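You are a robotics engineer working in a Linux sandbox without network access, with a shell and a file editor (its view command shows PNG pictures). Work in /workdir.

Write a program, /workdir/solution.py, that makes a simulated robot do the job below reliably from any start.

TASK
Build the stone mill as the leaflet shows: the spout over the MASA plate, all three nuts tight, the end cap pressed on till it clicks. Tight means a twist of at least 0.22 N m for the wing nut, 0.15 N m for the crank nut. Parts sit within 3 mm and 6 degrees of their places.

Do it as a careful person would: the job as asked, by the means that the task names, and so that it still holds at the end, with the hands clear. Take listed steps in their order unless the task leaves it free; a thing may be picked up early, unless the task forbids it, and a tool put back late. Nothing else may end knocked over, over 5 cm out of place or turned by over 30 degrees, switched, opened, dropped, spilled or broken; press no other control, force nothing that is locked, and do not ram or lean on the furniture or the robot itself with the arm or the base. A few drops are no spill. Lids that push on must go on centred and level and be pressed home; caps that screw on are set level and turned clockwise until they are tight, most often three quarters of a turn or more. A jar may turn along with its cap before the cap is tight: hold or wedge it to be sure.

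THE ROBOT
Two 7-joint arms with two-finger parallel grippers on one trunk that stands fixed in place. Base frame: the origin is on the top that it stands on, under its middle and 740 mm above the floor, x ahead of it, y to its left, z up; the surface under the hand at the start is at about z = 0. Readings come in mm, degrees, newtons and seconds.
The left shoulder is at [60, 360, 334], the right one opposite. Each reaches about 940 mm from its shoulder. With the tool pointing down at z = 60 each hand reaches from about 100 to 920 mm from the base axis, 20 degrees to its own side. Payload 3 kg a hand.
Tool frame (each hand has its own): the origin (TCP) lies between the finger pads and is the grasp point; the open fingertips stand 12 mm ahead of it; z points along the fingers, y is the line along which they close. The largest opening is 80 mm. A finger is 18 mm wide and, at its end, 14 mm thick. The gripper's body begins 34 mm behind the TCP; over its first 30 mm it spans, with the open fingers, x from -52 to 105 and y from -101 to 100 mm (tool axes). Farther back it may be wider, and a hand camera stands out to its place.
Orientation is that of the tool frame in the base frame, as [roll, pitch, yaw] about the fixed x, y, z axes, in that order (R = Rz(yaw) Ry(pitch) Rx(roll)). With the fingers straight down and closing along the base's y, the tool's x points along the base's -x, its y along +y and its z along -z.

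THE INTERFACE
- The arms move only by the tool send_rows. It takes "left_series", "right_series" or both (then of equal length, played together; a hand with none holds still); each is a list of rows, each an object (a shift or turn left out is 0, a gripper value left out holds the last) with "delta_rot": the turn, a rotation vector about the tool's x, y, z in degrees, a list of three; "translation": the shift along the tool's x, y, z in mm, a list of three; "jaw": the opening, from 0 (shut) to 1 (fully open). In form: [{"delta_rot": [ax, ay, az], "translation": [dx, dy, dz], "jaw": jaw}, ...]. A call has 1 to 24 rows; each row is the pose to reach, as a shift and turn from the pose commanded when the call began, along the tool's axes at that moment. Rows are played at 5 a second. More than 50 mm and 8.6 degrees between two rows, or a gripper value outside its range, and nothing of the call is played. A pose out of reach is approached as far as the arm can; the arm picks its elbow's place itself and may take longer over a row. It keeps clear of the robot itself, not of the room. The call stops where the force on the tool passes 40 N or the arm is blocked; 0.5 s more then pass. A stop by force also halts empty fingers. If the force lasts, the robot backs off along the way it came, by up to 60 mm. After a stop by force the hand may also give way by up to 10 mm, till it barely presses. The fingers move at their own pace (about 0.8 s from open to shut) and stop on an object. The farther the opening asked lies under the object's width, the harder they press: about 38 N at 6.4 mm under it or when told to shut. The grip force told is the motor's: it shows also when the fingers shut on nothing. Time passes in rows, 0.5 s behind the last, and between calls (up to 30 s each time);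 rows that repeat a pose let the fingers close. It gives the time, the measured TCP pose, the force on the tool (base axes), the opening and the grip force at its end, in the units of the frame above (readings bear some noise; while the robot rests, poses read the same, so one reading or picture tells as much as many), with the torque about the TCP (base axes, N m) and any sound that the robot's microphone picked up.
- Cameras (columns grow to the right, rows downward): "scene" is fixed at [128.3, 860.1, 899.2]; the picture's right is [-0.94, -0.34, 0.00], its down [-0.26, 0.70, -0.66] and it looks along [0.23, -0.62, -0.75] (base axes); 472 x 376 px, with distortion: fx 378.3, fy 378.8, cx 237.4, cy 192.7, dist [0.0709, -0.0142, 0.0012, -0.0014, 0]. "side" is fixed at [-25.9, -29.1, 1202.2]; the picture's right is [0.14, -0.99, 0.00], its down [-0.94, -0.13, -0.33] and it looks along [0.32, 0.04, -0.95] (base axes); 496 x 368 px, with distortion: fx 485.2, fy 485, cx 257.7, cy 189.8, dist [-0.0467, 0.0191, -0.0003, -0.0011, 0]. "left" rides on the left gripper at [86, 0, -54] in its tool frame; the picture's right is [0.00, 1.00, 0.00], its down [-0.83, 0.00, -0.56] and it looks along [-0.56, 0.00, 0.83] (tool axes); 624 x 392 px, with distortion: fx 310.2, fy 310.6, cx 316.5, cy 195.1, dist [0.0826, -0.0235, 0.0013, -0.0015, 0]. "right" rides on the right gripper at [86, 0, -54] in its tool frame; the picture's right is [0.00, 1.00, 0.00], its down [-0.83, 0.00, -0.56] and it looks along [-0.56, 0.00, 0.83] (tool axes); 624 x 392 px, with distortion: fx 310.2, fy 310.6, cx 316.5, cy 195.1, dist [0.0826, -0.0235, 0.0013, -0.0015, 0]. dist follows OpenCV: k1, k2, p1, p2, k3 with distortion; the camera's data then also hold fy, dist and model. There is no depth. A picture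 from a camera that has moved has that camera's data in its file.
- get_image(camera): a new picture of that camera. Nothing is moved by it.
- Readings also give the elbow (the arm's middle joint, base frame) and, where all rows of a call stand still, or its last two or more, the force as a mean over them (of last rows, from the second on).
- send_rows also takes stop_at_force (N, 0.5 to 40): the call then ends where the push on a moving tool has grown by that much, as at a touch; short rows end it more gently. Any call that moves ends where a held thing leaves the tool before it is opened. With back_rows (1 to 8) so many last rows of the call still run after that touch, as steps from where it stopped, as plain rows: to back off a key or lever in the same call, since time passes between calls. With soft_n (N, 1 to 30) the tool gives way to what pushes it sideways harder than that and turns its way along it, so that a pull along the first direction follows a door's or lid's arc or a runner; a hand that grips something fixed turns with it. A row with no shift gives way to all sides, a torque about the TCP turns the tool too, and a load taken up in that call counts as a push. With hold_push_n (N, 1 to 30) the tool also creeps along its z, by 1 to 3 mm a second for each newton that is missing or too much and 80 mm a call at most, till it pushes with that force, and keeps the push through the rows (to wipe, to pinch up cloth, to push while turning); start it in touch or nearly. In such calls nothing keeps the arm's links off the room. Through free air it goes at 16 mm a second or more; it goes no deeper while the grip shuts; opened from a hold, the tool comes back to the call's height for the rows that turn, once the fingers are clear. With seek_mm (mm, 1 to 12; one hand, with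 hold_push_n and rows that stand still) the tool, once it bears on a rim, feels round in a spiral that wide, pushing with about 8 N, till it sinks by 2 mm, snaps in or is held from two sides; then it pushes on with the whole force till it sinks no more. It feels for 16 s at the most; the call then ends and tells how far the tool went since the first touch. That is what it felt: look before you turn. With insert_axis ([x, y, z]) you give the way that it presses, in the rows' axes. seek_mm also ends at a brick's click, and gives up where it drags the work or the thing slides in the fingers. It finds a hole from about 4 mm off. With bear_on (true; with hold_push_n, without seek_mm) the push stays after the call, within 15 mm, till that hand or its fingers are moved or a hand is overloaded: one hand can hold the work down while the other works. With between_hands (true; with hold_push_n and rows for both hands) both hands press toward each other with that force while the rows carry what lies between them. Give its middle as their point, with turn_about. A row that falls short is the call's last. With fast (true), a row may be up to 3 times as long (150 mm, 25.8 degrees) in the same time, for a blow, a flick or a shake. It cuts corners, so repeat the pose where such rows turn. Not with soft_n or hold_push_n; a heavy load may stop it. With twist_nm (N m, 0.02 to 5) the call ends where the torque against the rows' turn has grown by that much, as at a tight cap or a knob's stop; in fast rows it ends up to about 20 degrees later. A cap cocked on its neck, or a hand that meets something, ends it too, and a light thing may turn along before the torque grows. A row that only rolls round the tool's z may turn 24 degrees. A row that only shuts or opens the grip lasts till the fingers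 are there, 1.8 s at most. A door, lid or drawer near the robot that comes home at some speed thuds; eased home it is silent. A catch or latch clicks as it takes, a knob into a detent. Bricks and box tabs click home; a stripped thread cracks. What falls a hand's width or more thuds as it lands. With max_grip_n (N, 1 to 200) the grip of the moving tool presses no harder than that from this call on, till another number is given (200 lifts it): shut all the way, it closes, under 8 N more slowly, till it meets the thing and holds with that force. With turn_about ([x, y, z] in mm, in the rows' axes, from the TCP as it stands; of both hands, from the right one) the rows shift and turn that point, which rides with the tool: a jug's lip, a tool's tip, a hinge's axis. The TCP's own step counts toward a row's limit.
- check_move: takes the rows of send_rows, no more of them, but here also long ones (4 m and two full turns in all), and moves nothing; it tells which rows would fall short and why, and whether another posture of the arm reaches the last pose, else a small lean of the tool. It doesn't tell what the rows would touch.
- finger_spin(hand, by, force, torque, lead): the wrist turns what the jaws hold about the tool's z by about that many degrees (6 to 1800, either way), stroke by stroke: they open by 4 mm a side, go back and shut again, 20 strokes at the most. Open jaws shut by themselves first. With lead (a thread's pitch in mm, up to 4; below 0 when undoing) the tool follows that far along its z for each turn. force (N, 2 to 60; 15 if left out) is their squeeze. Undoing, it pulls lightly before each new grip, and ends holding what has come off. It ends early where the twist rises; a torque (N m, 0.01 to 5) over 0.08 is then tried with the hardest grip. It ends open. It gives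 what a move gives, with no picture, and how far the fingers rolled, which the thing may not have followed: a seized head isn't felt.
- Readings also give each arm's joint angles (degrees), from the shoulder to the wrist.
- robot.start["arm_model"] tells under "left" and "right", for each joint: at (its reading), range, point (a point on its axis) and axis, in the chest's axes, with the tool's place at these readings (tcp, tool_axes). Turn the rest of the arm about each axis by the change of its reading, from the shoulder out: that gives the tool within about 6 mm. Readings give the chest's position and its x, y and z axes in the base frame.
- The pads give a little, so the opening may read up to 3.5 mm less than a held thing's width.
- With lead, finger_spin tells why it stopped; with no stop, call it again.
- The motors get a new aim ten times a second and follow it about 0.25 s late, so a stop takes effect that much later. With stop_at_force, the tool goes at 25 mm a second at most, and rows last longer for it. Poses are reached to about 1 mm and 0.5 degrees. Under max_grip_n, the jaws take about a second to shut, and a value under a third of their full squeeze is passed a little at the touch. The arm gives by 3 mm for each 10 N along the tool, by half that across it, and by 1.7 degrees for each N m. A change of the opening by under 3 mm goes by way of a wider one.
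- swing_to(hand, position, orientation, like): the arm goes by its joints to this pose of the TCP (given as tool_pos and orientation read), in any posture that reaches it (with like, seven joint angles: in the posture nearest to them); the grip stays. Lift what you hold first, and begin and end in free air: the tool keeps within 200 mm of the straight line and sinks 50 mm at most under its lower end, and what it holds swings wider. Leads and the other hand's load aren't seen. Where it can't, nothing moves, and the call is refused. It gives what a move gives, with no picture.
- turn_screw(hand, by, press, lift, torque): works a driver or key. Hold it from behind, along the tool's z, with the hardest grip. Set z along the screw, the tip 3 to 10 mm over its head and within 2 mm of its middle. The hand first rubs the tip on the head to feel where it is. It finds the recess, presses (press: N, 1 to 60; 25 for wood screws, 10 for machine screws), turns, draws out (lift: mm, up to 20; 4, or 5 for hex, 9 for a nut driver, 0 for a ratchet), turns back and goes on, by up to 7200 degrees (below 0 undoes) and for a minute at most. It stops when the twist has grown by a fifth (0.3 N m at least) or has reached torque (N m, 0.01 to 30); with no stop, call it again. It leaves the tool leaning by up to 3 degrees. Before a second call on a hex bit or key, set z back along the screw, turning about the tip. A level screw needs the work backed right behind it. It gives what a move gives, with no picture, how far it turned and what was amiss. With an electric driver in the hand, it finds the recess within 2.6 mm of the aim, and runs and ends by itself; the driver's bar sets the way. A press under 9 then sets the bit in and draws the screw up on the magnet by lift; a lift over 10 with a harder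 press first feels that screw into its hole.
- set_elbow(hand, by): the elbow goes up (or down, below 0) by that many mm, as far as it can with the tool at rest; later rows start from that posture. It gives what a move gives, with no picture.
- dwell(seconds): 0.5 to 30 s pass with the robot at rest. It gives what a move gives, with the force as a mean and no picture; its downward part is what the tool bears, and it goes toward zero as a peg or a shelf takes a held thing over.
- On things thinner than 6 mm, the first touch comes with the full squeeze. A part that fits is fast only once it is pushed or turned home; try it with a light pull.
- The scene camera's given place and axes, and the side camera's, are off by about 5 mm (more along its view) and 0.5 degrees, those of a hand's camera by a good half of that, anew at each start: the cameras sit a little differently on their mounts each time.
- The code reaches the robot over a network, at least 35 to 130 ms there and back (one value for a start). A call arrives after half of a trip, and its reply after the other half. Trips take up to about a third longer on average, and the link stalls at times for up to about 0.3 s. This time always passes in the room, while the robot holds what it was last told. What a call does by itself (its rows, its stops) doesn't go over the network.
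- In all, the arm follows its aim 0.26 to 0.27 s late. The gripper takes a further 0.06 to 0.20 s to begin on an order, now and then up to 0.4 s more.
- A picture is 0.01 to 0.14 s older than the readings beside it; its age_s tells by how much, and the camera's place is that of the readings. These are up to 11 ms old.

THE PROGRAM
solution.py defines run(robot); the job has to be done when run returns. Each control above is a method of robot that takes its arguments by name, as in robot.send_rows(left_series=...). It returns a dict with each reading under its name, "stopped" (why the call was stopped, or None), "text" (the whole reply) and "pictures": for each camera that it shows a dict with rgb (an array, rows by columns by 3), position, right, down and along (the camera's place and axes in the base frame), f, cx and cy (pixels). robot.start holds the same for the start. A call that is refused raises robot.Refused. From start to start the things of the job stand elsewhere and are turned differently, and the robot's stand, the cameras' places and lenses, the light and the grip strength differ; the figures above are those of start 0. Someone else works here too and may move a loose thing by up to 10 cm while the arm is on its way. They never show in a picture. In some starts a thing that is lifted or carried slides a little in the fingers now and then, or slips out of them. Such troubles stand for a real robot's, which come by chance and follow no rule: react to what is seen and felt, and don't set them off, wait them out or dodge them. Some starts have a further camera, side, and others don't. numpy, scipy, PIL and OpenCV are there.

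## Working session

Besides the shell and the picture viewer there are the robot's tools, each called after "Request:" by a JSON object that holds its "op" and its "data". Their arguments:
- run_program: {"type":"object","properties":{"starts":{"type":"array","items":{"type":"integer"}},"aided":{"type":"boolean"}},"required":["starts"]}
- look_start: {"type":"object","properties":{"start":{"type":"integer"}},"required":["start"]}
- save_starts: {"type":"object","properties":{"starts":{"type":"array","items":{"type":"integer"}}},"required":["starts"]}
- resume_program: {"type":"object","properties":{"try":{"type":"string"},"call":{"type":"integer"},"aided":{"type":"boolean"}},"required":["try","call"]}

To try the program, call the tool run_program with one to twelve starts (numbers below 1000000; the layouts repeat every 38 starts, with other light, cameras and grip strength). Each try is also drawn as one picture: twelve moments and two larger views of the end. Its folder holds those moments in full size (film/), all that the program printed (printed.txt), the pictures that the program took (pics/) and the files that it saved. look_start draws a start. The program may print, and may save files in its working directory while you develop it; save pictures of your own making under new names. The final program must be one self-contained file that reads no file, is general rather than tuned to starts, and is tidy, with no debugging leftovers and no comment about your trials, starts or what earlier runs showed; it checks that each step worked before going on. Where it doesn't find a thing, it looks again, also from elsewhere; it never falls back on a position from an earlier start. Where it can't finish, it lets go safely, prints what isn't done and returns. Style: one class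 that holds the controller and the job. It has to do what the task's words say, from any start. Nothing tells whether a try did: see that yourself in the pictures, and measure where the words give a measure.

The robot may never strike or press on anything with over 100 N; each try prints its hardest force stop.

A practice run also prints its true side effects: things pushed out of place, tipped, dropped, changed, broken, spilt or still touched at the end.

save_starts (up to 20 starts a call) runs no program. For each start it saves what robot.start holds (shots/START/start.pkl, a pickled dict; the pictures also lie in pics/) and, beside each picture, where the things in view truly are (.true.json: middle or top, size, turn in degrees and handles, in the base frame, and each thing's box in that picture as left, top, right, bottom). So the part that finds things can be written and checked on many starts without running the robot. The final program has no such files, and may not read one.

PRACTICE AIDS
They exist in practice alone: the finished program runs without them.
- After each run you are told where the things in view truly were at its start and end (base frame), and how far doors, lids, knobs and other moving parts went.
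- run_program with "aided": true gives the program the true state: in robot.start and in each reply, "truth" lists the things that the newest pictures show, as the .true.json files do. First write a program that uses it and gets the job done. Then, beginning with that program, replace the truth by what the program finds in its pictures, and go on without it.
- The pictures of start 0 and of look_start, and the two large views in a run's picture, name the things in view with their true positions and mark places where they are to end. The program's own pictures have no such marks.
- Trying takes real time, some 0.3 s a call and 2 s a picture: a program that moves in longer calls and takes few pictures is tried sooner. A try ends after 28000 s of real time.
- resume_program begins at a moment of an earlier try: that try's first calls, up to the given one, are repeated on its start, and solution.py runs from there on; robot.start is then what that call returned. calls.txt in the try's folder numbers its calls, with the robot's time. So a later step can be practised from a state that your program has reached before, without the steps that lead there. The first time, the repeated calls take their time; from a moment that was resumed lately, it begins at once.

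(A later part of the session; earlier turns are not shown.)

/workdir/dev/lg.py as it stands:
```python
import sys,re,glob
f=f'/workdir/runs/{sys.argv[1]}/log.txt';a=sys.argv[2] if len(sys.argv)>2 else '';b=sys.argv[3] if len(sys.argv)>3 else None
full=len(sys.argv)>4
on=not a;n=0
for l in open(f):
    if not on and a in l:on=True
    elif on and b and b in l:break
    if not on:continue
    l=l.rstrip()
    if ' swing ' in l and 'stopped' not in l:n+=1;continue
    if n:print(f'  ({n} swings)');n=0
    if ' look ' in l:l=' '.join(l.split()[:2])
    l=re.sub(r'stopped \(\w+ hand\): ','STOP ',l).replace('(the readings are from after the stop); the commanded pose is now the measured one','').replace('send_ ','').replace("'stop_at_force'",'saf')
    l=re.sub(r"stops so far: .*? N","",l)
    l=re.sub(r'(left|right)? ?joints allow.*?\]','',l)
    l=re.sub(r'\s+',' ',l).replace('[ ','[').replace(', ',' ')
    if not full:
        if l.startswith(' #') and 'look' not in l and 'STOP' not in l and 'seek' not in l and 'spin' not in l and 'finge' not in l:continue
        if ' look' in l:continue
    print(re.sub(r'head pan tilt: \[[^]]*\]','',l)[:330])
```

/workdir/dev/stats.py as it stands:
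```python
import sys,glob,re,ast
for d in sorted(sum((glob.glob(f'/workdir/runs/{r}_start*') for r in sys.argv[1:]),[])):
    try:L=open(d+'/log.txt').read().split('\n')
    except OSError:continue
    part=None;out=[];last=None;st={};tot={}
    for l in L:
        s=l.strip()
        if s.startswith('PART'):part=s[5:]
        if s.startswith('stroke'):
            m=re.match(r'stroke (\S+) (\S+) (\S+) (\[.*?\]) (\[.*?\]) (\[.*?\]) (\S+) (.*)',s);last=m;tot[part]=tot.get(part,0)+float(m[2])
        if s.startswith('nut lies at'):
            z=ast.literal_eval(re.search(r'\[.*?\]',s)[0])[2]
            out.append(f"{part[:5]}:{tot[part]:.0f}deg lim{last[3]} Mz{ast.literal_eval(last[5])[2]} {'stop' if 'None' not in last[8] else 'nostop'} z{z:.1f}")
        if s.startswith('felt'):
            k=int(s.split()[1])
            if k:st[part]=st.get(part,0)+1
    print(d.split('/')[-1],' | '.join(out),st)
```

Request:
{"op": "run_program", "data": {"starts": [38,39,40,43,44,45,46,49]}}

```text
start 38: the program ran to its end; ended at 1296 s after 694 calls; force stops 0; side effects: none; picture: runs/033_start38/film.png
truly, at the start (base frame, mm): masa trough middle [291.0, 456.0, 12.0], turned 93.0 degrees; bed stone middle [532.0, 442.0, 15.0], turned 131.0 degrees; mill spindle middle [250.0, 106.0, 6.0], turned 103.0 degrees; runner stone middle [470.0, -247.0, 22.0], turned -100.0 degrees; feed worm middle [693.0, -181.0, 25.0], turned -89.0 degrees; corn hopper middle [259.0, -252.0, 27.0], turned 144.0 degrees; mill bridge middle [590.0, -360.0, 6.0], turned -178.0 degrees; bearing bush middle [149.0, 203.0, 11.0], turned -142.0 degrees; mill crank middle [272.0, -91.0, 37.0], turned 146.0 degrees; crank grip middle [265.0, 251.0, 28.0], turned -81.0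 degrees; wing nut middle [179.0, 20.0, 11.0], turned -134.0 degrees; wing nut middle [505.0, 181.0, 11.0], turned 79.0 degrees; crank nut middle [150.0, -97.0, 8.0], turned -125.0 degrees; end cap middle [310.0, 282.0, 8.0], turned 92.0 degrees; stone mill leaflet middle [633.0, 89.0, 133.0], turned -91.0 degrees; narrow divider middle [415.0, -426.0, 48.0], turned 0.0 degrees
truly, at the end (base frame, mm): masa trough middle [371.0, 80.0, 30.0], turned -90.0 degrees; bed stone middle [386.0, 80.0, 37.0], turned 90.0 degrees; mill spindle middle [385.0, 80.0, 99.0], turned 4.0 degrees; runner stone middle [385.0, 80.0, 74.0], turned -81.0 degrees; feed worm middle [386.0, 80.0, 91.0], turned -83.0 degrees; corn hopper middle [386.0, 80.0, 107.0], turned 126.0 degrees; mill bridge middle [385.0, 80.0, 146.0], turned -90.0 degrees; bearing bush middle [386.0, 79.0, 151.0], turned -18.0 degrees; mill crank middle [389.0, 42.0, 200.0], turned -85.0 degrees; crank grip middle [393.0, 5.0, 200.0], turned -99.0 degrees; wing nut middle [385.0, -32.0, 162.0], turned 97.0 degrees; wing nut middle [385.0, 192.0, 162.0], turned -23.0 degrees; crank nut middle [385.0, 79.0, 190.0], turned 162.0 degrees; end cap middle [392.0, 5.0, 236.0], turned 7.0 degrees
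The mill is built.
t 1296.1 cpu 163

start 39: the program ran to its end; ended at 1328 s after 722 calls; force stops 1, the hardest at 40 N; side effects: none; picture: runs/033_start39/film.png
truly, at the start (base frame, mm): masa trough middle [271.0, 383.0, 12.0], turned 66.0 degrees; bed stone middle [554.0, 335.0, 15.0], turned 154.0 degrees; mill spindle middle [210.0, 45.0, 6.0], turned 95.0 degrees; runner stone middle [450.0, -271.0, 22.0], turned -108.0 degrees; feed worm middle [400.0, 226.0, 25.0], turned -128.0 degrees; corn hopper middle [293.0, -200.0, 27.0], turned 174.0 degrees; mill bridge middle [568.0, -404.0, 6.0], turned 85.0 degrees; bearing bush middle [119.0, -163.0, 11.0], turned -79.0 degrees; mill crank middle [197.0, -157.0, 37.0], turned -87.0 degrees; crank grip middle [423.0, 402.0, 28.0], turned -129.0 degrees; wing nut middle [137.0, 46.0, 11.0], turned 134.0 degrees; wing nut middle [279.0, 220.0, 11.0], turned -118.0 degrees; crank nut middle [123.0, -8.0, 8.0], turned -14.0 degrees; end cap middle [189.0, 197.0, 8.0], turned -177.0 degrees; stone mill leaflet middle [589.0, 26.0, 133.0], turned -90.0 degrees; narrow divider middle [365.0, -476.0, 48.0], turned 0.0 degrees
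truly, at the end (base frame, mm): masa trough middle [320.0, 30.0, 30.0], turned -90.0 degrees; bed stone middle [336.0, 29.0, 37.0], turned 90.0 degrees; mill spindle middle [335.0, 29.0, 99.0], turned 16.0 degrees; runner stone middle [335.0, 30.0, 74.0], turned 20.0 degrees; feed worm middle [335.0, 30.0, 91.0], turned -163.0 degrees; corn hopper middle [335.0, 29.0, 107.0], turned -159.0 degrees; mill bridge middle [334.0, 30.0, 146.0], turned 90.0 degrees; bearing bush middle [334.0, 30.0, 151.0], turned -57.0 degrees; mill crank middle [344.0, -7.0, 200.0], turned -74.0 degrees; crank grip middle [354.0, -43.0, 200.0], turned -178.0 degrees; wing nut middle [335.0, 142.0, 162.0], turned 124.0 degrees; wing nut middle [335.0, -82.0, 162.0], turned 127.0 degrees; crank nut middle [334.0, 29.0, 190.0], turned -7.0 degrees; end cap middle [354.0, -43.0, 236.0], turned 122.0 degrees
342s the left arm was stopped on its way: stopped (left hand): the force on the tool passed its limit at 40 N (the readings are from after the stop); the commanded pose is now the measured one
The mill is built.
t 1327.6 cpu 129

start 40: the program ran to its end; ended at 1380 s after 772 calls; force stops 0; side effects: none; picture: runs/033_start40/film.png
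truly, at the start (base frame, mm): masa trough middle [265.0, 335.0, 12.0], turned -1.0 degrees; bed stone middle [516.0, 325.0, 15.0], turned 168.0 degrees; mill spindle middle [194.0, 64.0, 6.0], turned 82.0 degrees; runner stone middle [455.0, -240.0, 22.0], turned -90.0 degrees; feed worm middle [327.0, -205.0, 25.0], turned -122.0 degrees; corn hopper middle [271.0, -332.0, 27.0], turned 4.0 degrees; mill bridge middle [513.0, -371.0, 6.0], turned 16.0 degrees; bearing bush middle [91.0, -35.0, 11.0], turned -104.0 degrees; mill crank middle [107.0, -133.0, 37.0], turned -36.0 degrees; crank grip middle [478.0, 425.0, 28.0], turned -61.0 degrees; wing nut middle [81.0, 101.0, 11.0], turned -43.0 degrees; wing nut middle [451.0, 163.0, 11.0], turned 12.0 degrees; crank nut middle [242.0, -232.0, 8.0], turned 8.0 degrees; end cap middle [418.0, 409.0, 8.0], turned 128.0 degrees; stone mill leaflet middle [589.0, 30.0, 133.0], turned -90.0 degrees; narrow divider middle [365.0, -476.0, 48.0], turned 0.0 degrees
truly, at the end (base frame, mm): masa trough middle [321.0, 30.0, 30.0], turned -90.0 degrees; bed stone middle [335.0, 30.0, 37.0], turned 90.0 degrees; runner stone middle [336.0, 29.0, 74.0], turned 8.0 degrees; feed worm middle [335.0, 29.0, 91.0], turned 7.0 degrees; corn hopper middle [335.0, 29.0, 107.0], turned 44.0 degrees; mill bridge middle [335.0, 29.0, 146.0], turned 90.0 degrees; bearing bush middle [335.0, 28.0, 151.0], turned -124.0 degrees; mill crank middle [343.0, -9.0, 200.0], turned -79.0 degrees; crank grip middle [349.0, -46.0, 199.0], turned -64.0 degrees; wing nut middle [335.0, 142.0, 162.0], turned 171.0 degrees; wing nut middle [335.0, -82.0, 162.0], turned -68.0 degrees; crank nut middle [335.0, 27.0, 190.0], turned -15.0 degrees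; end cap middle [350.0, -47.0, 235.0], turned 75.0 degrees
The mill is built.
t 1379.9 cpu 161

start 43: the program ran to its end; ended at 1303 s after 702 calls; force stops 0; side effects: none; picture: runs/033_start43/film.png
truly, at the start (base frame, mm): masa trough middle [281.0, 409.0, 12.0], turned -19.0 degrees; bed stone middle [581.0, 394.0, 15.0], turned -41.0 degrees; mill spindle middle [205.0, 51.0, 6.0], turned 85.0 degrees; runner stone middle [469.0, -248.0, 22.0], turned -92.0 degrees; feed worm middle [316.0, -373.0, 25.0], turned 20.0 degrees; corn hopper middle [237.0, -237.0, 27.0], turned -177.0 degrees; mill bridge middle [515.0, -345.0, 6.0], turned 0.0 degrees; bearing bush middle [10.0, -136.0, 11.0], turned -114.0 degrees; mill crank middle [104.0, -73.0, 37.0], turned -93.0 degrees; crank grip middle [463.0, 384.0, 28.0], turned 66.0 degrees; wing nut middle [119.0, 101.0, 11.0], turned -170.0 degrees; wing nut middle [434.0, 333.0, 11.0], turned -180.0 degrees; crank nut middle [460.0, -93.0, 8.0], turned -93.0 degrees; end cap middle [284.0, -143.0, 8.0], turned 155.0 degrees; stone mill leaflet middle [589.0, 30.0, 133.0], turned -90.0 degrees; narrow divider middle [365.0, -476.0, 48.0], turned 0.0 degrees
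truly, at the end (base frame, mm): masa trough middle [320.0, 30.0, 30.0], turned -90.0 degrees; bed stone middle [335.0, 30.0, 37.0], turned -90.0 degrees; mill spindle middle [335.0, 29.0, 99.0], turned 4.0 degrees; runner stone middle [335.0, 30.0, 74.0], turned 9.0 degrees; feed worm middle [335.0, 29.0, 91.0], turned 95.0 degrees; corn hopper middle [335.0, 30.0, 107.0], turned -163.0 degrees; mill bridge middle [335.0, 30.0, 146.0], turned 90.0 degrees; bearing bush middle [336.0, 29.0, 151.0], turned 13.0 degrees; mill crank middle [340.0, -9.0, 200.0], turned -84.0 degrees; crank grip middle [344.0, -46.0, 199.0], turned 83.0 degrees; wing nut middle [335.0, -82.0, 162.0], turned 97.0 degrees; wing nut middle [335.0, 142.0, 162.0], turned -174.0 degrees; crank nut middle [336.0, 28.0, 190.0], turned -107.0 degrees; end cap middle [344.0, -47.0, 236.0], turned 161.0 degrees
542s there is no free way for the right arm
The mill is built.
t 1303.3 cpu 150

start 44: the program ran to its end; ended at 1319 s after 698 calls; force stops 0; side effects: none; picture: runs/033_start44/film.png
truly, at the start (base frame, mm): masa trough middle [302.0, 272.0, 12.0], turned 162.0 degrees; bed stone middle [491.0, 386.0, 15.0], turned -87.0 degrees; mill spindle middle [189.0, 46.0, 6.0], turned 92.0 degrees; runner stone middle [435.0, -246.0, 22.0], turned -90.0 degrees; feed worm middle [634.0, -176.0, 25.0], turned -170.0 degrees; corn hopper middle [250.0, -209.0, 27.0], turned -95.0 degrees; mill bridge middle [524.0, -356.0, 6.0], turned 0.0 degrees; bearing bush middle [363.0, -405.0, 11.0], turned -145.0 degrees; mill crank middle [100.0, -101.0, 37.0], turned -83.0 degrees; crank grip middle [538.0, 494.0, 28.0], turned -51.0 degrees; wing nut middle [108.0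, 154.0, 11.0], turned 97.0 degrees; wing nut middle [261.0, 493.0, 11.0], turned 159.0 degrees; crank nut middle [554.0, -434.0, 8.0], turned -136.0 degrees; end cap middle [231.0, 131.0, 8.0], turned -79.0 degrees; stone mill leaflet middle [550.0, 79.0, 133.0], turned -95.0 degrees; narrow divider middle [365.0, -476.0, 48.0], turned 0.0 degrees
truly, at the end (base frame, mm): masa trough middle [320.0, 30.0, 30.0], turned -89.0 degrees; bed stone middle [335.0, 30.0, 37.0], turned 179.0 degrees; mill spindle middle [335.0, 29.0, 99.0], turned 1.0 degrees; runner stone middle [335.0, 30.0, 74.0], turned -84.0 degrees; feed worm middle [336.0, 29.0, 91.0], turned -87.0 degrees; corn hopper middle [335.0, 31.0, 107.0], turned -85.0 degrees; mill bridge middle [335.0, 30.0, 146.0], turned 90.0 degrees; bearing bush middle [335.0, 29.0, 151.0], turned 42.0 degrees; mill crank middle [335.0, -8.0, 200.0], turned -90.0 degrees; crank grip middle [336.0, -45.0, 199.0], turned -126.0 degrees; wing nut middle [335.0, 142.0, 162.0], turned -129.0 degrees; wing nut middle [335.0, -82.0, 162.0], turned -99.0 degrees; crank nut middle [335.0, 29.0, 190.0], turned -156.0 degrees; end cap middle [336.0, -46.0, 236.0], turned 88.0 degrees
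truly, parts that move: pink mailer right inner wall turns from 90 (shut) to 0 (open) degrees: -0 at the start, -0 to -0 on the way, -0 at the end; pink mailer right lid wing turns from 90 (shut) to 0 (open) degrees: 0 at the start, 0 to 0 on the way, 0 at the end
The mill is built.
t 1318.9 cpu 121

start 45: the program ran to its end; ended at 1431 s after 736 calls; force stops 0; side effects: none; picture: runs/033_start45/film.png
truly, at the start (base frame, mm): masa trough middle [289.0, 448.0, 12.0], turned 90.0 degrees; bed stone middle [576.0, 430.0, 15.0], turned 67.0 degrees; mill spindle middle [246.0, 142.0, 6.0], turned 101.0 degrees; runner stone middle [495.0, -200.0, 22.0], turned -91.0 degrees; feed worm middle [492.0, -107.0, 25.0], turned -154.0 degrees; corn hopper middle [334.0, -232.0, 27.0], turned -79.0 degrees; mill bridge middle [317.0, -343.0, 6.0], turned 3.0 degrees; bearing bush middle [58.0, -179.0, 11.0], turned -73.0 degrees; mill crank middle [218.0, -40.0, 37.0], turned 124.0 degrees; crank grip middle [476.0, 264.0, 28.0], turned 159.0 degrees; wing nut middle [109.0, 17.0, 11.0], turned -96.0 degrees; wing nut middle [188.0, 181.0, 11.0], turned -7.0 degrees; crank nut middle [261.0, -124.0, 8.0], turned -126.0 degrees; end cap middle [412.0, 293.0, 8.0], turned -72.0 degrees; stone mill leaflet middle [644.0, 118.0, 133.0], turned -88.0 degrees
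truly, at the end (base frame, mm): masa trough middle [370.0, 79.0, 30.0], turned -90.0 degrees; bed stone middle [386.0, 80.0, 37.0], turned 0.0 degrees; mill spindle middle [385.0, 80.0, 99.0], turned -176.0 degrees; runner stone middle [385.0, 80.0, 74.0], turned -81.0 degrees; feed worm middle [386.0, 80.0, 91.0], turned -83.0 degrees; corn hopper middle [386.0, 80.0, 107.0], turned -66.0 degrees; mill bridge middle [386.0, 81.0, 146.0], turned 90.0 degrees; bearing bush middle [386.0, 80.0, 151.0], turned -129.0 degrees; mill crank middle [387.0, 42.0, 200.0], turned -87.0 degrees; crank grip middle [389.0, 5.0, 200.0], turned 79.0 degrees; wing nut middle [385.0, -32.0, 162.0], turned 110.0 degrees; wing nut middle [385.0, 192.0, 162.0], turned -100.0 degrees; crank nut middle [386.0, 79.0, 190.0], turned 162.0 degrees; end cap middle [390.0, 4.0, 236.0], turned -99.0 degrees
truly, parts that move: pink mailer right inner wall turns from 90 (shut) to 0 (open) degrees: -0 at the start, -0 to -0 on the way, -0 at the end
836s the fingers missed the second wing nut
870s the second wing nut is not where it was
The mill is built.
t 1430.8 cpu 231

start 46: the program ran to its end; ended at 1511 s after 841 calls; force stops 0; side effects: none; picture: runs/033_start46/film.png
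truly, at the start (base frame, mm): masa trough middle [238.0, 754.0, 12.0], turned -172.0 degrees; bed stone middle [619.0, 679.0, 15.0], turned -3.0 degrees; mill spindle middle [261.0, 366.0, 6.0], turned 83.0 degrees; runner stone middle [431.0, 170.0, 22.0], turned -80.0 degrees; feed worm middle [201.0, 265.0, 25.0], turned 6.0 degrees; corn hopper middle [264.0, 96.0, 27.0], turned -84.0 degrees; mill bridge middle [629.0, -38.0, 6.0], turned -110.0 degrees; bearing bush middle [487.0, 335.0, 11.0], turned -107.0 degrees; mill crank middle [100.0, 509.0, 37.0], turned 143.0 degrees; crank grip middle [429.0, 750.0, 28.0], turned -12.0 degrees; wing nut middle [440.0, 547.0, 11.0], turned -168.0 degrees; wing nut middle [476.0, 660.0, 11.0], turned -86.0 degrees; crank nut middle [96.0, 159.0, 8.0], turned 142.0 degrees; end cap middle [513.0, 289.0, 8.0], turned -17.0 degrees; stone mill leaflet middle [639.0, 380.0, 133.0], turned -90.0 degrees; narrow divider middle [415.0, -126.0, 48.0], turned 0.0 degrees
truly, at the end (base frame, mm): masa trough middle [370.0, 380.0, 30.0], turned -90.0 degrees; bed stone middle [386.0, 380.0, 37.0], turned -90.0 degrees; mill spindle middle [385.0, 379.0, 99.0], turned 0.0 degrees; runner stone middle [385.0, 380.0, 74.0], turned -86.0 degrees; feed worm middle [385.0, 379.0, 91.0], turned 92.0 degrees; corn hopper middle [386.0, 380.0, 107.0], turned -30.0 degrees; mill bridge middle [386.0, 379.0, 146.0], turned 90.0 degrees; bearing bush middle [386.0, 379.0, 151.0], turned 24.0 degrees; mill crank middle [385.0, 341.0, 200.0], turned -90.0 degrees; crank grip middle [385.0, 304.0, 199.0], turned -59.0 degrees; wing nut middle [385.0, 268.0, 162.0], turned 8.0 degrees; wing nut middle [385.0, 492.0, 162.0], turned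 -9.0 degrees; crank nut middle [385.0, 378.0, 190.0], turned -111.0 degrees; end cap middle [384.0, 303.0, 236.0], turned -48.0 degrees
312s the spindle slipped out of the fingers
333s the spindle slipped out of the fingers
702s the first wing nut slipped out of the fingers
The mill is built.
t 1510.6 cpu 194

start 49: the program ran to its end; ended at 1268 s after 696 calls; force stops 0; side effects: none; picture: runs/033_start49/film.png
truly, at the start (base frame, mm): masa trough middle [335.0, 472.0, 12.0], turned -159.0 degrees; bed stone middle [565.0, 401.0, 15.0], turned 99.0 degrees; mill spindle middle [256.0, 66.0, 6.0], turned 100.0 degrees; runner stone middle [318.0, -193.0, 22.0], turned 58.0 degrees; feed worm middle [663.0, -248.0, 25.0], turned 135.0 degrees; corn hopper middle [117.0, -179.0, 27.0], turned -147.0 degrees; mill bridge middle [589.0, -333.0, 6.0], turned -5.0 degrees; bearing bush middle [150.0, 29.0, 11.0], turned -166.0 degrees; mill crank middle [328.0, -88.0, 37.0], turned 175.0 degrees; crank grip middle [562.0, 559.0, 28.0], turned 167.0 degrees; wing nut middle [244.0, 240.0, 11.0], turned 72.0 degrees; wing nut middle [152.0, 85.0, 11.0], turned 101.0 degrees; crank nut middle [488.0, -236.0, 8.0], turned -51.0 degrees; end cap middle [391.0, 291.0, 8.0], turned 49.0 degrees; stone mill leaflet middle [645.0, 102.0, 133.0], turned -90.0 degrees
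truly, at the end (base frame, mm): masa trough middle [370.0, 80.0, 30.0], turned -90.0 degrees; bed stone middle [385.0, 80.0, 37.0], turned 90.0 degrees; mill spindle middle [385.0, 79.0, 99.0], turned -179.0 degrees; runner stone middle [385.0, 80.0, 74.0], turned -84.0 degrees; feed worm middle [385.0, 79.0, 91.0], turned 3.0 degrees; corn hopper middle [386.0, 79.0, 107.0], turned 134.0 degrees; mill bridge middle [385.0, 79.0, 146.0], turned 90.0 degrees; bearing bush middle [385.0, 79.0, 151.0], turned -114.0 degrees; mill crank middle [388.0, 41.0, 200.0], turned -86.0 degrees; crank grip middle [391.0, 3.0, 199.0], turned 96.0 degrees; wing nut middle [385.0, 192.0, 162.0], turned -131.0 degrees; wing nut middle [385.0, -32.0, 162.0], turned 140.0 degrees; crank nut middle [385.0, 78.0, 190.0], turned -109.0 degrees; end cap middle [391.0, 3.0, 236.0], turned 23.0 degrees
336s the runner stone has slid too far in the fingers
The mill is built.
t 1268.4 cpu 129
```

```bash
cd /workdir; ls runs | tail -10; python3 dev/stats.py 033; cp -r src dev/src_bak_033
```

```text
032_start71
032_start73
033_start38
033_start39
033_start40
033_start43
033_start44
033_start45
033_start46
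033_start49
033_start38 first:2188deg lim0.4 Mz0.0 stop z151.6 | secon:2189deg lim0.4 Mz0.02 stop z151.3 | crank:2270deg lim0.32 Mz0.06 stop z184.5 {'bed stone': 1, 'first wing nut': 2, 'second wing nut': 2}
033_start39 first:2222deg lim0.4 Mz-0.02 stop z151.2 | secon:2219deg lim0.4 Mz-0.08 stop z151.7 | crank:2251deg lim0.32 Mz0.11 stop z183.2 {'bed stone': 2, 'runner stone': 2, 'feed worm': 10, 'bush': 3}
033_start40 first:2220deg lim0.4 Mz-0.08 stop z151.4 | secon:2218deg lim0.4 Mz-0.05 stop z151.8 | crank:2248deg lim0.32 Mz0.0 stop z183.6 {'bed stone': 2, 'runner stone': 2, 'feed worm': 7, 'bush': 3, 'end cap': 14}
033_start43 first:2217deg lim0.4 Mz0.05 stop z151.0 | secon:2219deg lim0.4 Mz0.12 stop z151.9 | crank:2290deg lim0.29 Mz0.05 stop z183.6 {'feed worm': 1}
033_start44 first:2216deg lim0.4 Mz-0.01 stop z150.2 | secon:2217deg lim0.4 Mz0.03 stop z151.1 | crank:2282deg lim0.32 Mz0.04 stop z183.6 {'bed stone': 3, 'runner stone': 2, 'feed worm': 3, 'crank nut': 1}
033_start45 first:2216deg lim0.4 Mz-0.14 stop z152.1 | secon:2219deg lim0.4 Mz-0.02 stop z151.2 | crank:2254deg lim0.32 Mz0.0 stop z183.9 {'bed stone': 1, 'spindle': 2, 'feed worm': 4, 'bush': 6, 'crank': 1}
033_start46 first:2221deg lim0.4 Mz-0.04 stop z151.9 | secon:2220deg lim0.4 Mz-0.02 stop z151.1 | crank:2305deg lim0.32 Mz0.0 stop z183.5 {'trough': 2, 'bed stone': 1, 'bush': 3, 'crank nut': 5}
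033_start49 first:2221deg lim0.4 Mz-0.19 stop z151.4 | secon:2215deg lim0.4 Mz-0.07 stop z152.8 | crank:2281deg lim0.32 Mz-0.01 stop z183.9 {'runner stone': 1, 'feed worm': 5, 'bridge': 1, 'crank': 2}
```

```bash
cd /workdir; ls runs/033_start39; python3 dev/lg.py 033_start39 "PART spindle" "PART feed worm" | cut -c1-220 | head -80
```

```text
calls.txt
ck_bedstone.pkl
ck_bridge.pkl
ck_bush.pkl
ck_crank.pkl
ck_cranknut.pkl
ck_endcap.pkl
ck_feedworm.pkl
ck_firstwingnut.pkl
ck_grip.pkl
ck_hopper.pkl
ck_runnerstone.pkl
ck_secondwingnut.pkl
ck_spindle.pkl
ck_spindle_aside.pkl
ck_survey.pkl
ck_trouble1.pkl
ck_trough.pkl
film
film.png
log.txt
pics
printed.txt
solution.py
v004_-look_from_above.pkl
v006_-look_from_above.pkl
v008_-look_from_above.pkl
v011_-look_from_above.pkl
v013_-look_from_above.pkl
v018_-look_from_above.pkl
v020_-look_from_above.pkl
v022_-look_from_above.pkl
v024_-look_from_above.pkl
v026_-look_from_above.pkl
v028_-look_from_above.pkl
v033_grip-look_from_above.pkl
v035_trough-look_from_above.pkl
v038_bedstone-look_from_above.pkl
v041_feedworm-look_from_above.pkl
v044_secondwingnut-look_from_above.pkl
v048_endcap-look_from_above.pkl
v051_firstwingnut-look_from_above.pkl
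v053_cranknut-look_from_above.pkl
v055_spindle-look_from_above.pkl
v057_crank-look_from_above.pkl
v059_bush-look_from_above.pkl
v067_hopper-look_from_above.pkl
v069_runnerstone-look_from_above.pkl
v071_bridge-look_from_above.pkl
v078_spindle-come_down.pkl
v080_spindle-come_down.pkl
v083_spindle-pick.pkl
v090_spindle-carry.pkl
v094_spindle-put_down.pkl
v105_trough-come_down.pkl
v107_trough-come_down.pkl
v110_trough-pick.pkl
v117_trough-carry.pkl
v119_trough-seat.pkl
v125_trough-check_seat.pkl
v133_bedstone-come_down.pkl
v135_bedstone-come_down.pkl
v138_bedstone-pick.pkl
v145_bedstone-carry.pkl
v147_bedstone-seat.pkl
v155_bedstone-check_seat.pkl
v163_spindle-come_down.pkl
v165_spindle-come_down.pkl
v168_spindle-pick.pkl
v177_spindle-carry.pkl
v179_spindle-seat.pkl
v189_spindle-check_seat.pkl
v201_runnerstone-come_down.pkl
v203_runnerstone-come_down.pkl
v206_runnerstone-pick.pkl
v212_runnerstone-carry.pkl
v214_runnerstone-seat.pkl
v228_runnerstone-check_seat.pkl
v235_feedworm-come_down.pkl
v237_feedworm-come_down.pkl
v240_feedworm-pick.pkl
v244_feedworm-carry.pkl
v246_feedworm-seat.pkl
v267_feedworm-feel_in.pkl
v279_feedworm-check_seat.pkl
v283_feedworm-look_from_above.pkl
v292_hopper-come_down.pkl
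v294_hopper-come_down.pkl
v297_hopper-pick.pkl
v303_hopper-carry.pkl
v305_hopper-seat.pkl
v313_hopper-check_seat.pkl
v321_bridge-come_down.pkl
v323_bridge-come_down.pkl
v326_bridge-pick.pkl
v332_bridge-carry.pkl
v334_bridge-seat.pkl
v343_bridge-check_seat.pkl
v355_bush-come_down.pkl
v357_bush-come_down.pkl
v360_bush-pick.pkl
v366_bush-carry.pkl
v368_bush-seat.pkl
v376_bush-feel_in.pkl
v381_bush-check_seat.pkl
v390_firstwingnut-come_down.pkl
v392_firstwingnut-come_down.pkl
v395_firstwingnut-pick.pkl
v401_firstwingnut-carry.pkl
v405_firstwingnut-put_down.pkl
v411_firstwingnut-come_down.pkl
v413_firstwingnut-come_down.pkl
v416_firstwingnut-pick.pkl
v423_firstwingnut-carry.pkl
v425_firstwingnut-seat.pkl
v458_firstwingnut-check_nut.pkl
v464_secondwingnut-come_down.pkl
v466_secondwingnut-come_down.pkl
v469_secondwingnut-pick.pkl
v473_secondwingnut-carry.pkl
v477_secondwingnut-put_down.pkl
v486_secondwingnut-come_down.pkl
v488_secondwingnut-come_down.pkl
v491_secondwingnut-pick.pkl
v497_secondwingnut-carry.pkl
v499_secondwingnut-seat.pkl
v532_secondwingnut-check_nut.pkl
v538_crank-come_down.pkl
v540_crank-come_down.pkl
v543_crank-pick.pkl
v548_crank-carry.pkl
v550_crank-seat.pkl
v557_crank-check_seat.pkl
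v565_cranknut-come_down.pkl
v567_cranknut-come_down.pkl
v570_cranknut-pick.pkl
v576_cranknut-carry.pkl
v578_cranknut-seat.pkl
v594_cranknut-look_from_above.pkl
v599_cranknut-come_down.pkl
v604_cranknut-come_down.pkl
v657_cranknut-check_nut.pkl
v663_grip-look_from_above.pkl
v667_grip-come_down.pkl
v669_grip-come_down.pkl
v672_grip-pick.pkl
v677_grip-carry.pkl
v679_grip-seat.pkl
v686_grip-check_seat.pkl
v688_endcap-look_from_above.pkl
v698_endcap-come_down.pkl
v700_endcap-come_down.pkl
v703_endcap-pick.pkl
v710_endcap-carry.pkl
v712_endcap-seat.pkl
v719_endcap-check_seat.pkl
PART spindle
  (5 swings)
 confirm [0.0 0.26 0.24 -0.01 -0.0 0.0] 0.58
 confirm [0.92 0.1 -0.31 0.07 0.0 0.0] 0.57
 grasp [0.08 -0.28 1.55 -0.16 -0.2 0.07] 0.71 11.6
  (5 swings)
 slid [-0.05 0.08 -0.02 -0.02 0.01 -0.05] 0.52 0.71
 confirm [-0.0 0.48 0.95 0.01 -0.0 -0.0] 0.62
CHECKPOINT spindle_aside 94
 room feed worm 0.36 0.35
 room hopper 0.07 0.12
 room bush 1.2 1.16
 room first wing nut 1.33 1.39
 room second wing nut 2.64 2.55
 room crank 0.93 1.63
 room crank nut 1.07 1.15
 room end cap 1.47 1.51
PART trough
 plan trough right True 6.12 [-59.83 50.2 17.5 0.0 -0.0 50.0]
  (9 swings)
 confirm [-0.08 1.61 0.0 0.0 -0.0 0.19] 0.6
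 confirm [-0.91 0.01 0.68 0.0 -0.0 0.09] 0.59
 grasp [-0.4 0.89 0.26 -0.08 0.1 3.56] 0.54 3.5
  (5 swings)
 slid [0.06 -0.01 0.03 -0.04 -0.27 -0.62] 0.47 0.54
 drift [-0.17 -0.16 -0.02 -0.0 0.0 -0.01] 0.78
 slid [-0.12 -0.02 0.16 0.08 -0.3 -0.18] 0.58 0.54
 drift [0.25 -0.45 -0.07 -0.0 -0.0 -0.01] 0.81
 felt 0 5.38 [0.0 0.0 0.0] [-0.1 -0.2 0.3]
 felt 0 0.78 [0.0 0.0 0.0] [-0.5 2.0 5.2]
 seated at [-0.94 -0.09 18.78 0.26 -0.35 0.13]
 drift [0.02 0.03 -0.17 0.03 0.02 -0.01] 0.73
 lies at [-0.4 -0.52 18.37 0.06 0.01 0.1] [-0.4 -0.52 0.37 0.06 0.01 0.1] 0.74
CHECKPOINT trough 125
PART bed stone
 plan bed stone left True 3.78 [-0.0 -35.5 28.11 -18.82 0.0 179.01]
  (6 swings)
 confirm [-0.47 -0.19 0.0 0.0 0.0 0.77] 0.73
 confirm [-0.1 -0.19 0.44 0.0 -0.0 -0.17] 0.63
 grasp [-0.13 -0.25 0.31 0.08 -0.1 0.36] 0.61 37.6
  (5 swings)
 slid [-0.04 -0.01 0.01 0.02 -0.01 -0.04] 0.58 0.61
 drift [0.61 -0.04 0.2 0.0 -0.01 -0.01] 0.36
 slid [0.0 -0.01 0.01 -0.01 -0.03 -0.01] 0.6 0.61
 drift [0.74 0.01 0.2 0.0 -0.01 -0.01] 0.55
 felt 0 9.82 [0.0 0.0 0.0] [-0.8 0.8 2.7]
 felt 1 8.69 [0.0 0.0 0.0] [0.5 0.9 0.1]
 felt 2 1.48 [0.0 0.0 0.0] [0.0 3.4 3.3]
 seated at [0.13 0.76 22.98 0.16 0.07 89.87]
 drift [-0.19 0.99 0.11 0.02 0.01 0.01] 0.53
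 lies at [0.94 -0.21 22.26 0.07 0.5 89.81] [-0.21 -0.94 0.76 0.36 0.28 -0.19] 0.78
CHECKPOINT bed stone 155
PART spindle
 plan spindle left True 3.33 [-9.5 0.0 97.0 -100.65 0.0 149.23]
  (6 swings)
 confirm [-0.0 0.3 -2.75 0.1 -0.0 -0.0] 0.56
 confirm [-0.24 0.07 0.09 0.05 0.0 -0.0] 0.34
 grasp [2.27 0.11 -2.16 0.02 0.03 0.13] 0.53 11.7
  (7 swings)
 slid [-0.12 -0.01 -0.05 0.01 -0.13 0.08] 0.37 0.53
 drift [0.03 2.19 0.4 0.08 0.04 -0.0] 0.64
 slid [-0.04 -0.01 0.02 0.0 -0.01 0.01] 0.39 0.53
 drift [0.1 2.39 0.13 0.07 0.02 -0.01] 0.54
 felt 0 25.47 [0.0 0.0 0.0] [0.4 -0.7 -0.4]
 felt 0 16.87 [0.0 0.0 0.0] [-0.1 -0.5 -0.5]
 felt 0 7.17 [0.0 0.0 0.0] [-0.5 0.3 -0.7]
 felt 0 1.87 [0.0 0.0 0.0] [0.3 -1.4 -0.2]
 felt 0 0.98 [0.0 0.0 0.0] [0.1 0.8 3.2]
 seated at [0.36 0.57 4.98 0.21 0.03 9.84]
 drift [0.07 2.72 0.29 0.09 0.01 0.01] 0.59
 lies at [-0.06 0.16 3.95 -0.05 -0.06 9.8] [-0.03 0.17 -0.05 -0.05 -0.05 -0.2] 0.44
CHECKPOINT spindle 189
PART runner stone
 plan runner stone right True 2.2 [0.0 0.0 43.94 36.46 30.6 -94.99]
 #191 341.8 swing l like[74.8 1.9 -0.9 148.4 -90.9 68.3 -27.6] q[71.7 2.2 1.4 149.7 -90. 68.3 -27.7] -> [335.2 2.1 206.2] [174.1 -70.8 12.6] F[-0.5 -1.1 2.5] M[0.07 0.01 -0.04] o31.0 g0.0 STOP the force on the tool passe
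CHECKPOINT trouble1 191
 TROUBLE the left arm was stopped on its way: STOP the force on the tool passed its limit at 40 N 
 plan runner stone right True 3.17 [0.0 0.0 43.94 3.67 41.89 -9.55]
  (7 swings)
 confirm [0.32 0.03 -0.0 0.0 -0.0 0.07] 0.68
```

```bash
cd /workdir; cat dev/lg.py; cat dev/hook_base.py; python3 dev/lg.py 033_start40 "PART end cap" "ZZZ" | cut -c1-220 | head -120
```

```text
import sys,re,glob
f=f'/workdir/runs/{sys.argv[1]}/log.txt';a=sys.argv[2] if len(sys.argv)>2 else '';b=sys.argv[3] if len(sys.argv)>3 else None
full=len(sys.argv)>4
on=not a;n=0
for l in open(f):
    if not on and a in l:on=True
    elif on and b and b in l:break
    if not on:continue
    l=l.rstrip()
    if ' swing ' in l and 'stopped' not in l:n+=1;continue
    if n:print(f'  ({n} swings)');n=0
    if ' look ' in l:l=' '.join(l.split()[:2])
    l=re.sub(r'stopped \(\w+ hand\): ','STOP ',l).replace('(the readings are from after the stop); the commanded pose is now the measured one','').replace('send_ ','').replace("'stop_at_force'",'saf')
    l=re.sub(r"stops so far: .*? N","",l)
    l=re.sub(r'(left|right)? ?joints allow.*?\]','',l)
    l=re.sub(r'\s+',' ',l).replace('[ ','[').replace(', ',' ')
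    if not full:
        if l.startswith(' #') and 'look' not in l and 'STOP' not in l and 'seek' not in l and 'spin' not in l and 'finge' not in l:continue
        if ' look' in l:continue
    print(re.sub(r'head pan tilt: \[[^]]*\]','',l)[:330])


import pickle,time,os,json,sys,traceback
np.set_printoptions(precision=1,suppress=True,linewidth=200)
LOG=open('log.txt','w') if os.path.basename(os.getcwd())!='workdir' else sys.stdout
def log(*a):print(*a,file=LOG,flush=True)
KEYS=('mount','bias','base','parts','fixtures','wall','clutter','load','extra')
class Dev(MillBuilder):
    nv=0;nc=0;tag='';extra=None
    def call(self,control,**a):
        t=time.time();h=a.get('hand') or ('left' if 'left_series' in a else 'right');t0=self.state['t']
        try:r=super().call(control,**a)
        except self.robot.Refused as e:
            log('  REFUSED',control,e);raise
        self.nc+=1;s=self.state
        x={k:v for k,v in a.items() if 'series' not in k and k not in('hand','position','orientation','like')}
        if control=='swing_to':x=f"like{np.array(a['like'])} q{self.joints(h)}"
        if control=='send_rows':r0=a[h+'_series'];x=f"n{len(r0)} {np.array(r0[-1]['translation'])}{np.array(r0[-1]['delta_rot'])} {x or ''}"
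        tx=' '.join(l for l in r['text'].split('\n') if not any(l.startswith(k) for k in('left_','right_','chest','t: ','stopped (')) and 'joints allow' not in l)
        log(f"  #{self.nc} {s['t']:.1f} {control[:5]} {h[0]} {x or ''} -> {s[h+'_tool_pos']} {s[h+'_orientation']} F{s[h+'_force']} M{s[h+'_moment']} o{s[h+'_opening']} g{s[h+'_grip_force']} {r['stopped'] or ''} {tx[:400]}")
        return r
    def look(self,hand):
        v=super().look(hand);self.nc+=1
        v.tag=self.tag+'-'+sys._getframe(1).f_code.co_name
        d={k:x for k,x in vars(v).items() if k!='tones'};d['rgb']=cv2.imencode('.png',v.rgb)[1]
        d['world']={n:(p.pose,p.seated) for n,p in self.parts.items()};d['load']={h:l and (l.part.name,l.pose) for h,l in self.load.items()};d['base']=self.base
        pickle.dump(d,open(f'v{self.nc:03d}_{v.tag.replace(" ","")}.pkl','wb'));log(f'  #{self.nc} look',hand,v.tag)
        return v
    def save(self,name):
        pickle.dump({'nc':self.nc,'st':{k:v for k,v in self.state.items() if k not in('pictures','truth')},**{k:getattr(self,k) for k in KEYS}},open(f'ck_{name.replace(" ","")}.pkl','wb'));log('CHECKPOINT',name,self.nc)
    def restore(self,f):
        d=pickle.load(open(f,'rb'))
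        for k,v in d.items():setattr(self,k,v)
        self.bias={h:np.eye(4) for h in self.HANDS}
        for p in self.parts.values():
            for k,v in vars(self.new_part(p.name)).items():
                if k in('kind','shape') or not hasattr(p,k):setattr(p,k,v)
    def inspect(self,part):
        self.tag=part.name;r=super().inspect(part);log('INSPECT',part.name,part.proven,None if part.pose is None or not r else round(self.score(part,r),2),None if part.pose is None else (part.pose[:2,3],round(yaw_of(part.pose),1)));return r
    def note(self,*a):
        if a[0]=='TROUBLE':print(f"{self.state['t']:.0f}s",a[1]);self.ntr=getattr(self,'ntr',0)+1;self.save(f'trouble{self.ntr}')
        log('   ',*[np.round(x,2).tolist() if isinstance(x,(np.ndarray,float,np.floating)) else x for x in a])
    def persist(self,part,work):
        self.tag=part.name;log('PART',part.name);super().persist(part,work);self.save(part.name+('' if part.seated else '_aside'))
    def cheat(self):
        s=self.s=int(os.getcwd().split('_start')[1].split('/')[0]);w=pickle.load(open('/workdir/dev/worlds.pkl','rb'))[s%38]
        self.base=w['base'];self.wall=w['wall'];bx,by=self.base[:2,3]
        self.fixtures={'base':(BASE,self.base),'leaflet':(LEAFLET,w['leaflet']),'div':(solid(block((-96,96),(-55,2),(0,88)),lathe([(0,102),(52,60)],190,-194),lathe([(0,90),(58,60)],-60,-179)),shift(bx+30,by-506))}
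        for n,P in w['parts'].items():self.parts[n].pose=P;self.parts[n].proven=True
        self.park('right');views=[]
        for h,k in(('left',1),('right',-1)):
            for d in((-100,120*k,0),(60,0,0),(-60,-60*k,0)):views+=self.look_from_above([h],self.base[:3,3]+d,380)
        self.calibrate(views);self.fixtures['base']=(BASE,self.base);log('CAL',self.base[:2,3],yaw_of(self.base),[untwist(m) for m in self.mount.values()]);self.save('cheat')
TN={'trough':('masa trough',(-14.5,0,12)),'bed stone':('bed stone',(0,0,15)),'runner stone':('runner stone',(0,0,22)),'feed worm':('feed worm',(0,0,25)),'hopper':('corn hopper',(0,0,27)),'bridge':('mill bridge',(0,0,6)),'bush':('bearing bush',(0,0,11)),'crank':('mill crank',(-37.5,0,37)),'grip':('crank grip',(0,0,27.5)),'wing nut':('wing nut',(0,0,10.5)),'crank nut':('crank nut',(0,0,8)),'end cap':('end cap',(0,0,8)),'spindle':('mill spindle',(0,0,95))}
class Spy:
    def __init__(s,r):s.r=r;s.truth=None
    def __getattr__(s,k):return getattr(s.r,k)
    def get_image(s,**a):
        x=s.r.get_image(**a);s.truth=x.get('truth');return x
def tline(b,part,pose):
    T=getattr(b.robot,'truth',None)
    if not T or pose is None:return ''
    n,c=TN[part.sort];c=apply(pose,c);ts=[t for t in T if t['name']==n]
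    if not ts:return f'{part.name}:unseen'
    t=min(ts,key=lambda t:norm(t['centre']-c))
    return f"{part.name}: true-bel{np.array(t['centre'])-c} @{np.array(t['centre'])-b.base[:3,3]} yaw{t['yaw']:.0f}/{yaw_of(pose):.1f} tilt{t['tilt']}/{tilt_of(pose):.1f} z{t['foot_top_z']}"
def truthlog(b,*names):
    o=[tline(b,l.part,b.carried(h)) for h,l in b.load.items() if l]+[tline(b,b.parts[n],b.parts[n].pose) for n in names]
    if any(o):log('    TRUE',' | '.join(o))
def _wrap(name,after):
    f=getattr(MillBuilder,name)
    def g(self,*a,**k):
        r=f(self,*a,**k);after(self,*a);return r
    setattr(Dev,name,g)
_wrap('sight_mate',lambda b,v:truthlog(b,*[n for n in('spindle','crank') if b.parts[n].seated][-1:]))
_wrap('check_seat',lambda b,p,*a:truthlog(b,p.name,*['spindle']*(b.parts['spindle'].seated and p.name!='spindle')))
_wrap('find_crank',lambda b:truthlog(b,'crank','crank nut'))
_wrap('tighten',lambda b,p,*a:truthlog(b,p.name))
def chain(b,names):
    for n in names:
        p=b.parts[n]
        try:b.persist(p,b.fit_part)
        except Exception as e:
            log('FAILED',n,repr(e),traceback.format_exc() if not isinstance(e,Trouble) else '');print('FAILED',n,e)
            for h,l in b.load.items():
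                if l:b.look(h);truthlog(b)
            return False
    return True
PART end cap
  (2 swings)
 drift [0.85 0.7 0.5 0.03 -0.03 -0.0] 0.74
 crank [0.05 -0.04 163.76 0.03 -0.02 97.82] 98.09 97.8 0.58 [0.12 0.13 0.09 0.06 0.04 0.03 0.04 0.08 0.08 0.01 0.09 0.06 0.08 0.09 0.02 0.02 0.06 0.08 0.12 0.12 0.15 0.58 0.57 0.57 0.1 0.05 0.06 0.1 0.08 0.04 0.06 0.01 0
 plan end cap left True 0.98 [0.0 0.0 16.35 -5.24 19.54 29.69]
  (2 swings)
 confirm [0.03 0.1 0.0 -0.0 0.0 -0.0] 0.71
 confirm [-0.1 -0.05 0.02 0.0 -0.0 -0.0] 0.64
 grasp [0.27 -0.01 -0.05 0.02 0.18 -0.19] 0.82 17.7
  (3 swings)
 slid [-0.0 -0.02 -0.1 0.01 -0.03 0.01] 0.76 0.82
 drift [0.59 0.93 0.75 0.06 -0.02 -0.02] 0.64
 mate [0.06 -0.23 163.72 0.01 -0.02 97.61] 0.43
 slid [0.05 -0.01 -0.02 0.0 0.01 0.0] 0.75 0.82
 drift [1.09 0.68 0.68 0.04 -0.03 -0.02] 0.64
 mate [0.07 -0.32 163.72 0.02 -0.04 97.37] 0.48
 felt 0 6.0 [0.0 0.0 0.0] [1.0 -0.9 1.9]
 slid [0.03 -0.01 -0.03 0.01 -0.0 0.0] 0.77 0.82
 drift [-0.15 1.03 0.9 0.06 0.01 -0.01] 0.63
 mate [0.06 -0.2 163.72 0.01 -0.02 97.67] 0.39
 felt 1 6.09 [0.93 -0.08 0.0] [0.4 -0.1 3.4]
 slid [0.02 0.0 -0.05 0.0 -0.01 0.0] 0.79 0.82
 drift [0.69 1.09 0.68 0.06 -0.02 -0.02] 0.64
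 mate [0.05 -0.18 163.71 0.01 -0.03 97.36] 0.34
 felt 2 6.36 [-0.94 0.4 0.0] [0.2 -0.9 3.5]
 slid [0.03 -0.0 -0.03 0.0 -0.01 0.0] 0.8 0.82
 drift [0.63 0.82 0.75 0.05 -0.02 -0.02] 0.64
 mate [0.07 -0.22 163.72 0.01 -0.03 97.53] 0.34
 felt 3 5.9 [0.48 -0.45 0.0] [-0.2 0.0 3.0]
 slid [0.03 -0.01 -0.01 0.01 -0.0 0.01] 0.75 0.82
 drift [0.63 0.89 0.68 0.05 -0.02 -0.02] 0.65
 mate [0.05 -0.21 163.71 0.01 -0.02 97.34] 0.34
 felt 4 5.7 [-0.88 -0.03 0.0] [0.7 -2.1 3.5]
 slid [0.01 -0.0 -0.02 0.01 -0.01 0.0] 0.76 0.82
 drift [0.73 0.89 0.64 0.05 -0.02 -0.01] 0.64
 mate [0.06 -0.19 163.71 0.01 -0.02 97.3] 0.32
 felt 5 5.86 [-0.52 0.5 0.0] [-0.8 -0.3 2.8]
 slid [0.03 0.0 -0.01 0.0 -0.01 0.0] 0.78 0.82
 drift [0.63 0.88 0.71 0.05 -0.02 -0.02] 0.64
 mate [0.08 -0.24 163.72 0.01 -0.03 97.78] 0.39
 felt 6 5.93 [-0.83 2.45 0.0] [0.2 -0.6 3.5]
 slid [0.02 -0.0 -0.03 0.01 -0.01 0.0] 0.79 0.82
 drift [0.5 0.78 0.78 0.05 -0.01 -0.01] 0.65
 mate [0.08 -0.25 163.72 0.01 -0.03 98.18] 0.37
 felt 7 5.87 [0.72 0.31 0.0] [0.5 0.0 2.7]
 slid [0.03 -0.0 -0.01 0.0 -0.01 0.0] 0.82 0.82
 drift [0.6 0.77 0.66 0.04 -0.01 -0.02] 0.65
 mate [0.07 -0.26 163.72 0.01 -0.03 98.25] 0.35
 felt 8 6.2 [-1.37 1.13 0.0] [-1.0 0.1 2.9]
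 slid [0.01 -0.01 -0.02 0.01 -0.01 0.01] 0.79 0.82
 drift [0.73 0.74 0.68 0.05 -0.02 -0.02] 0.66
 mate [0.04 -0.24 163.71 0.01 -0.03 98.44] 0.32
 felt 9 6.51 [1.92 -1.6 0.0] [-0.2 0.4 2.5]
 slid [0.01 -0.0 -0.01 0.01 -0.01 0.0] 0.79 0.82
 drift [0.63 0.93 0.73 0.05 -0.02 -0.01] 0.66
 mate [0.04 -0.16 163.71 0.0 -0.02 98.61] 0.31
 felt 10 6.09 [-3.04 1.07 0.0] [-0.1 0.0 3.3]
 slid [0.02 -0.0 -0.01 0.0 -0.01 0.0] 0.79 0.82
 drift [0.76 0.87 0.67 0.05 -0.02 -0.02] 0.66
 mate [0.05 -0.07 163.71 0.0 -0.01 98.74] 0.28
 felt 11 6.05 [-0.27 3.14 0.0] [-0.3 -0.3 2.9]
 slid [0.02 0.0 -0.0 0.0 -0.01 0.0] 0.75 0.82
 drift [0.75 0.78 0.62 0.04 -0.02 -0.02] 0.67
 mate [0.05 -0.19 163.71 0.01 -0.03 98.76] 0.3
 felt 12 6.21 [3.28 -1.49 0.0] [1.3 0.9 3.1]
 slid [0.0 -0.0 -0.01 0.0 -0.02 0.0] 0.8 0.82
 drift [0.85 1.1 0.7 0.06 -0.02 -0.02] 0.65
 mate [0.03 -0.08 163.71 0.0 -0.01 98.91] 0.3
 felt 13 6.16 [-2.93 3.56 0.0] [0.2 0.3 4.0]
 slid [0.02 -0.0 -0.01 0.0 -0.01 0.0] 0.82 0.82
 drift [0.84 0.86 0.73 0.05 -0.03 -0.02] 0.68
 mate [0.03 -0.12 163.71 0.0 -0.02 99.13] 0.27
 felt 14 1.54 [0.39 -1.13 0.0] [-1.2 0.7 -0.8]
 felt 0 -1.66 [0.39 -1.13 0.0] [-0.7 1.0 4.3]
 felt 0 -1.55 [0.39 -1.13 0.0] [-0.3 -0.1 2.8]
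 seated at [14.04 -76.83 228.12 0.11 -0.26 -52.67]
 sounds ['heard: snap']
 drift [0.57 0.95 0.82 0.06 -0.01 -0.02] 0.66
 mate [0.1 -0.02 163.72 -0.0 -0.01 100.81] 0.25
 lies at [12.78 -75.57 229.19 0.05 0.13 -50.96] [1.08 0.12 0.49 -0.03 0.12 -0.0] 0.37
  (2 swings)
 drift [0.73 0.54 0.13 0.02 -0.03 0.01] 0.58
 from the side [12.87 -75.16 229.15 0.02 0.1 -50.73] [0.82 0.45 0.45 -0.05 0.08 0.23] 0.76 [0.76 0.75 0.32 0.07 0.15 0.09 0.22 0.21 0.19 0.31 0.27 0.1 0.03 0.09 0.06 0.09 0.03 0.08 0.01 0.02]
CHECKPOINT end cap 770
```

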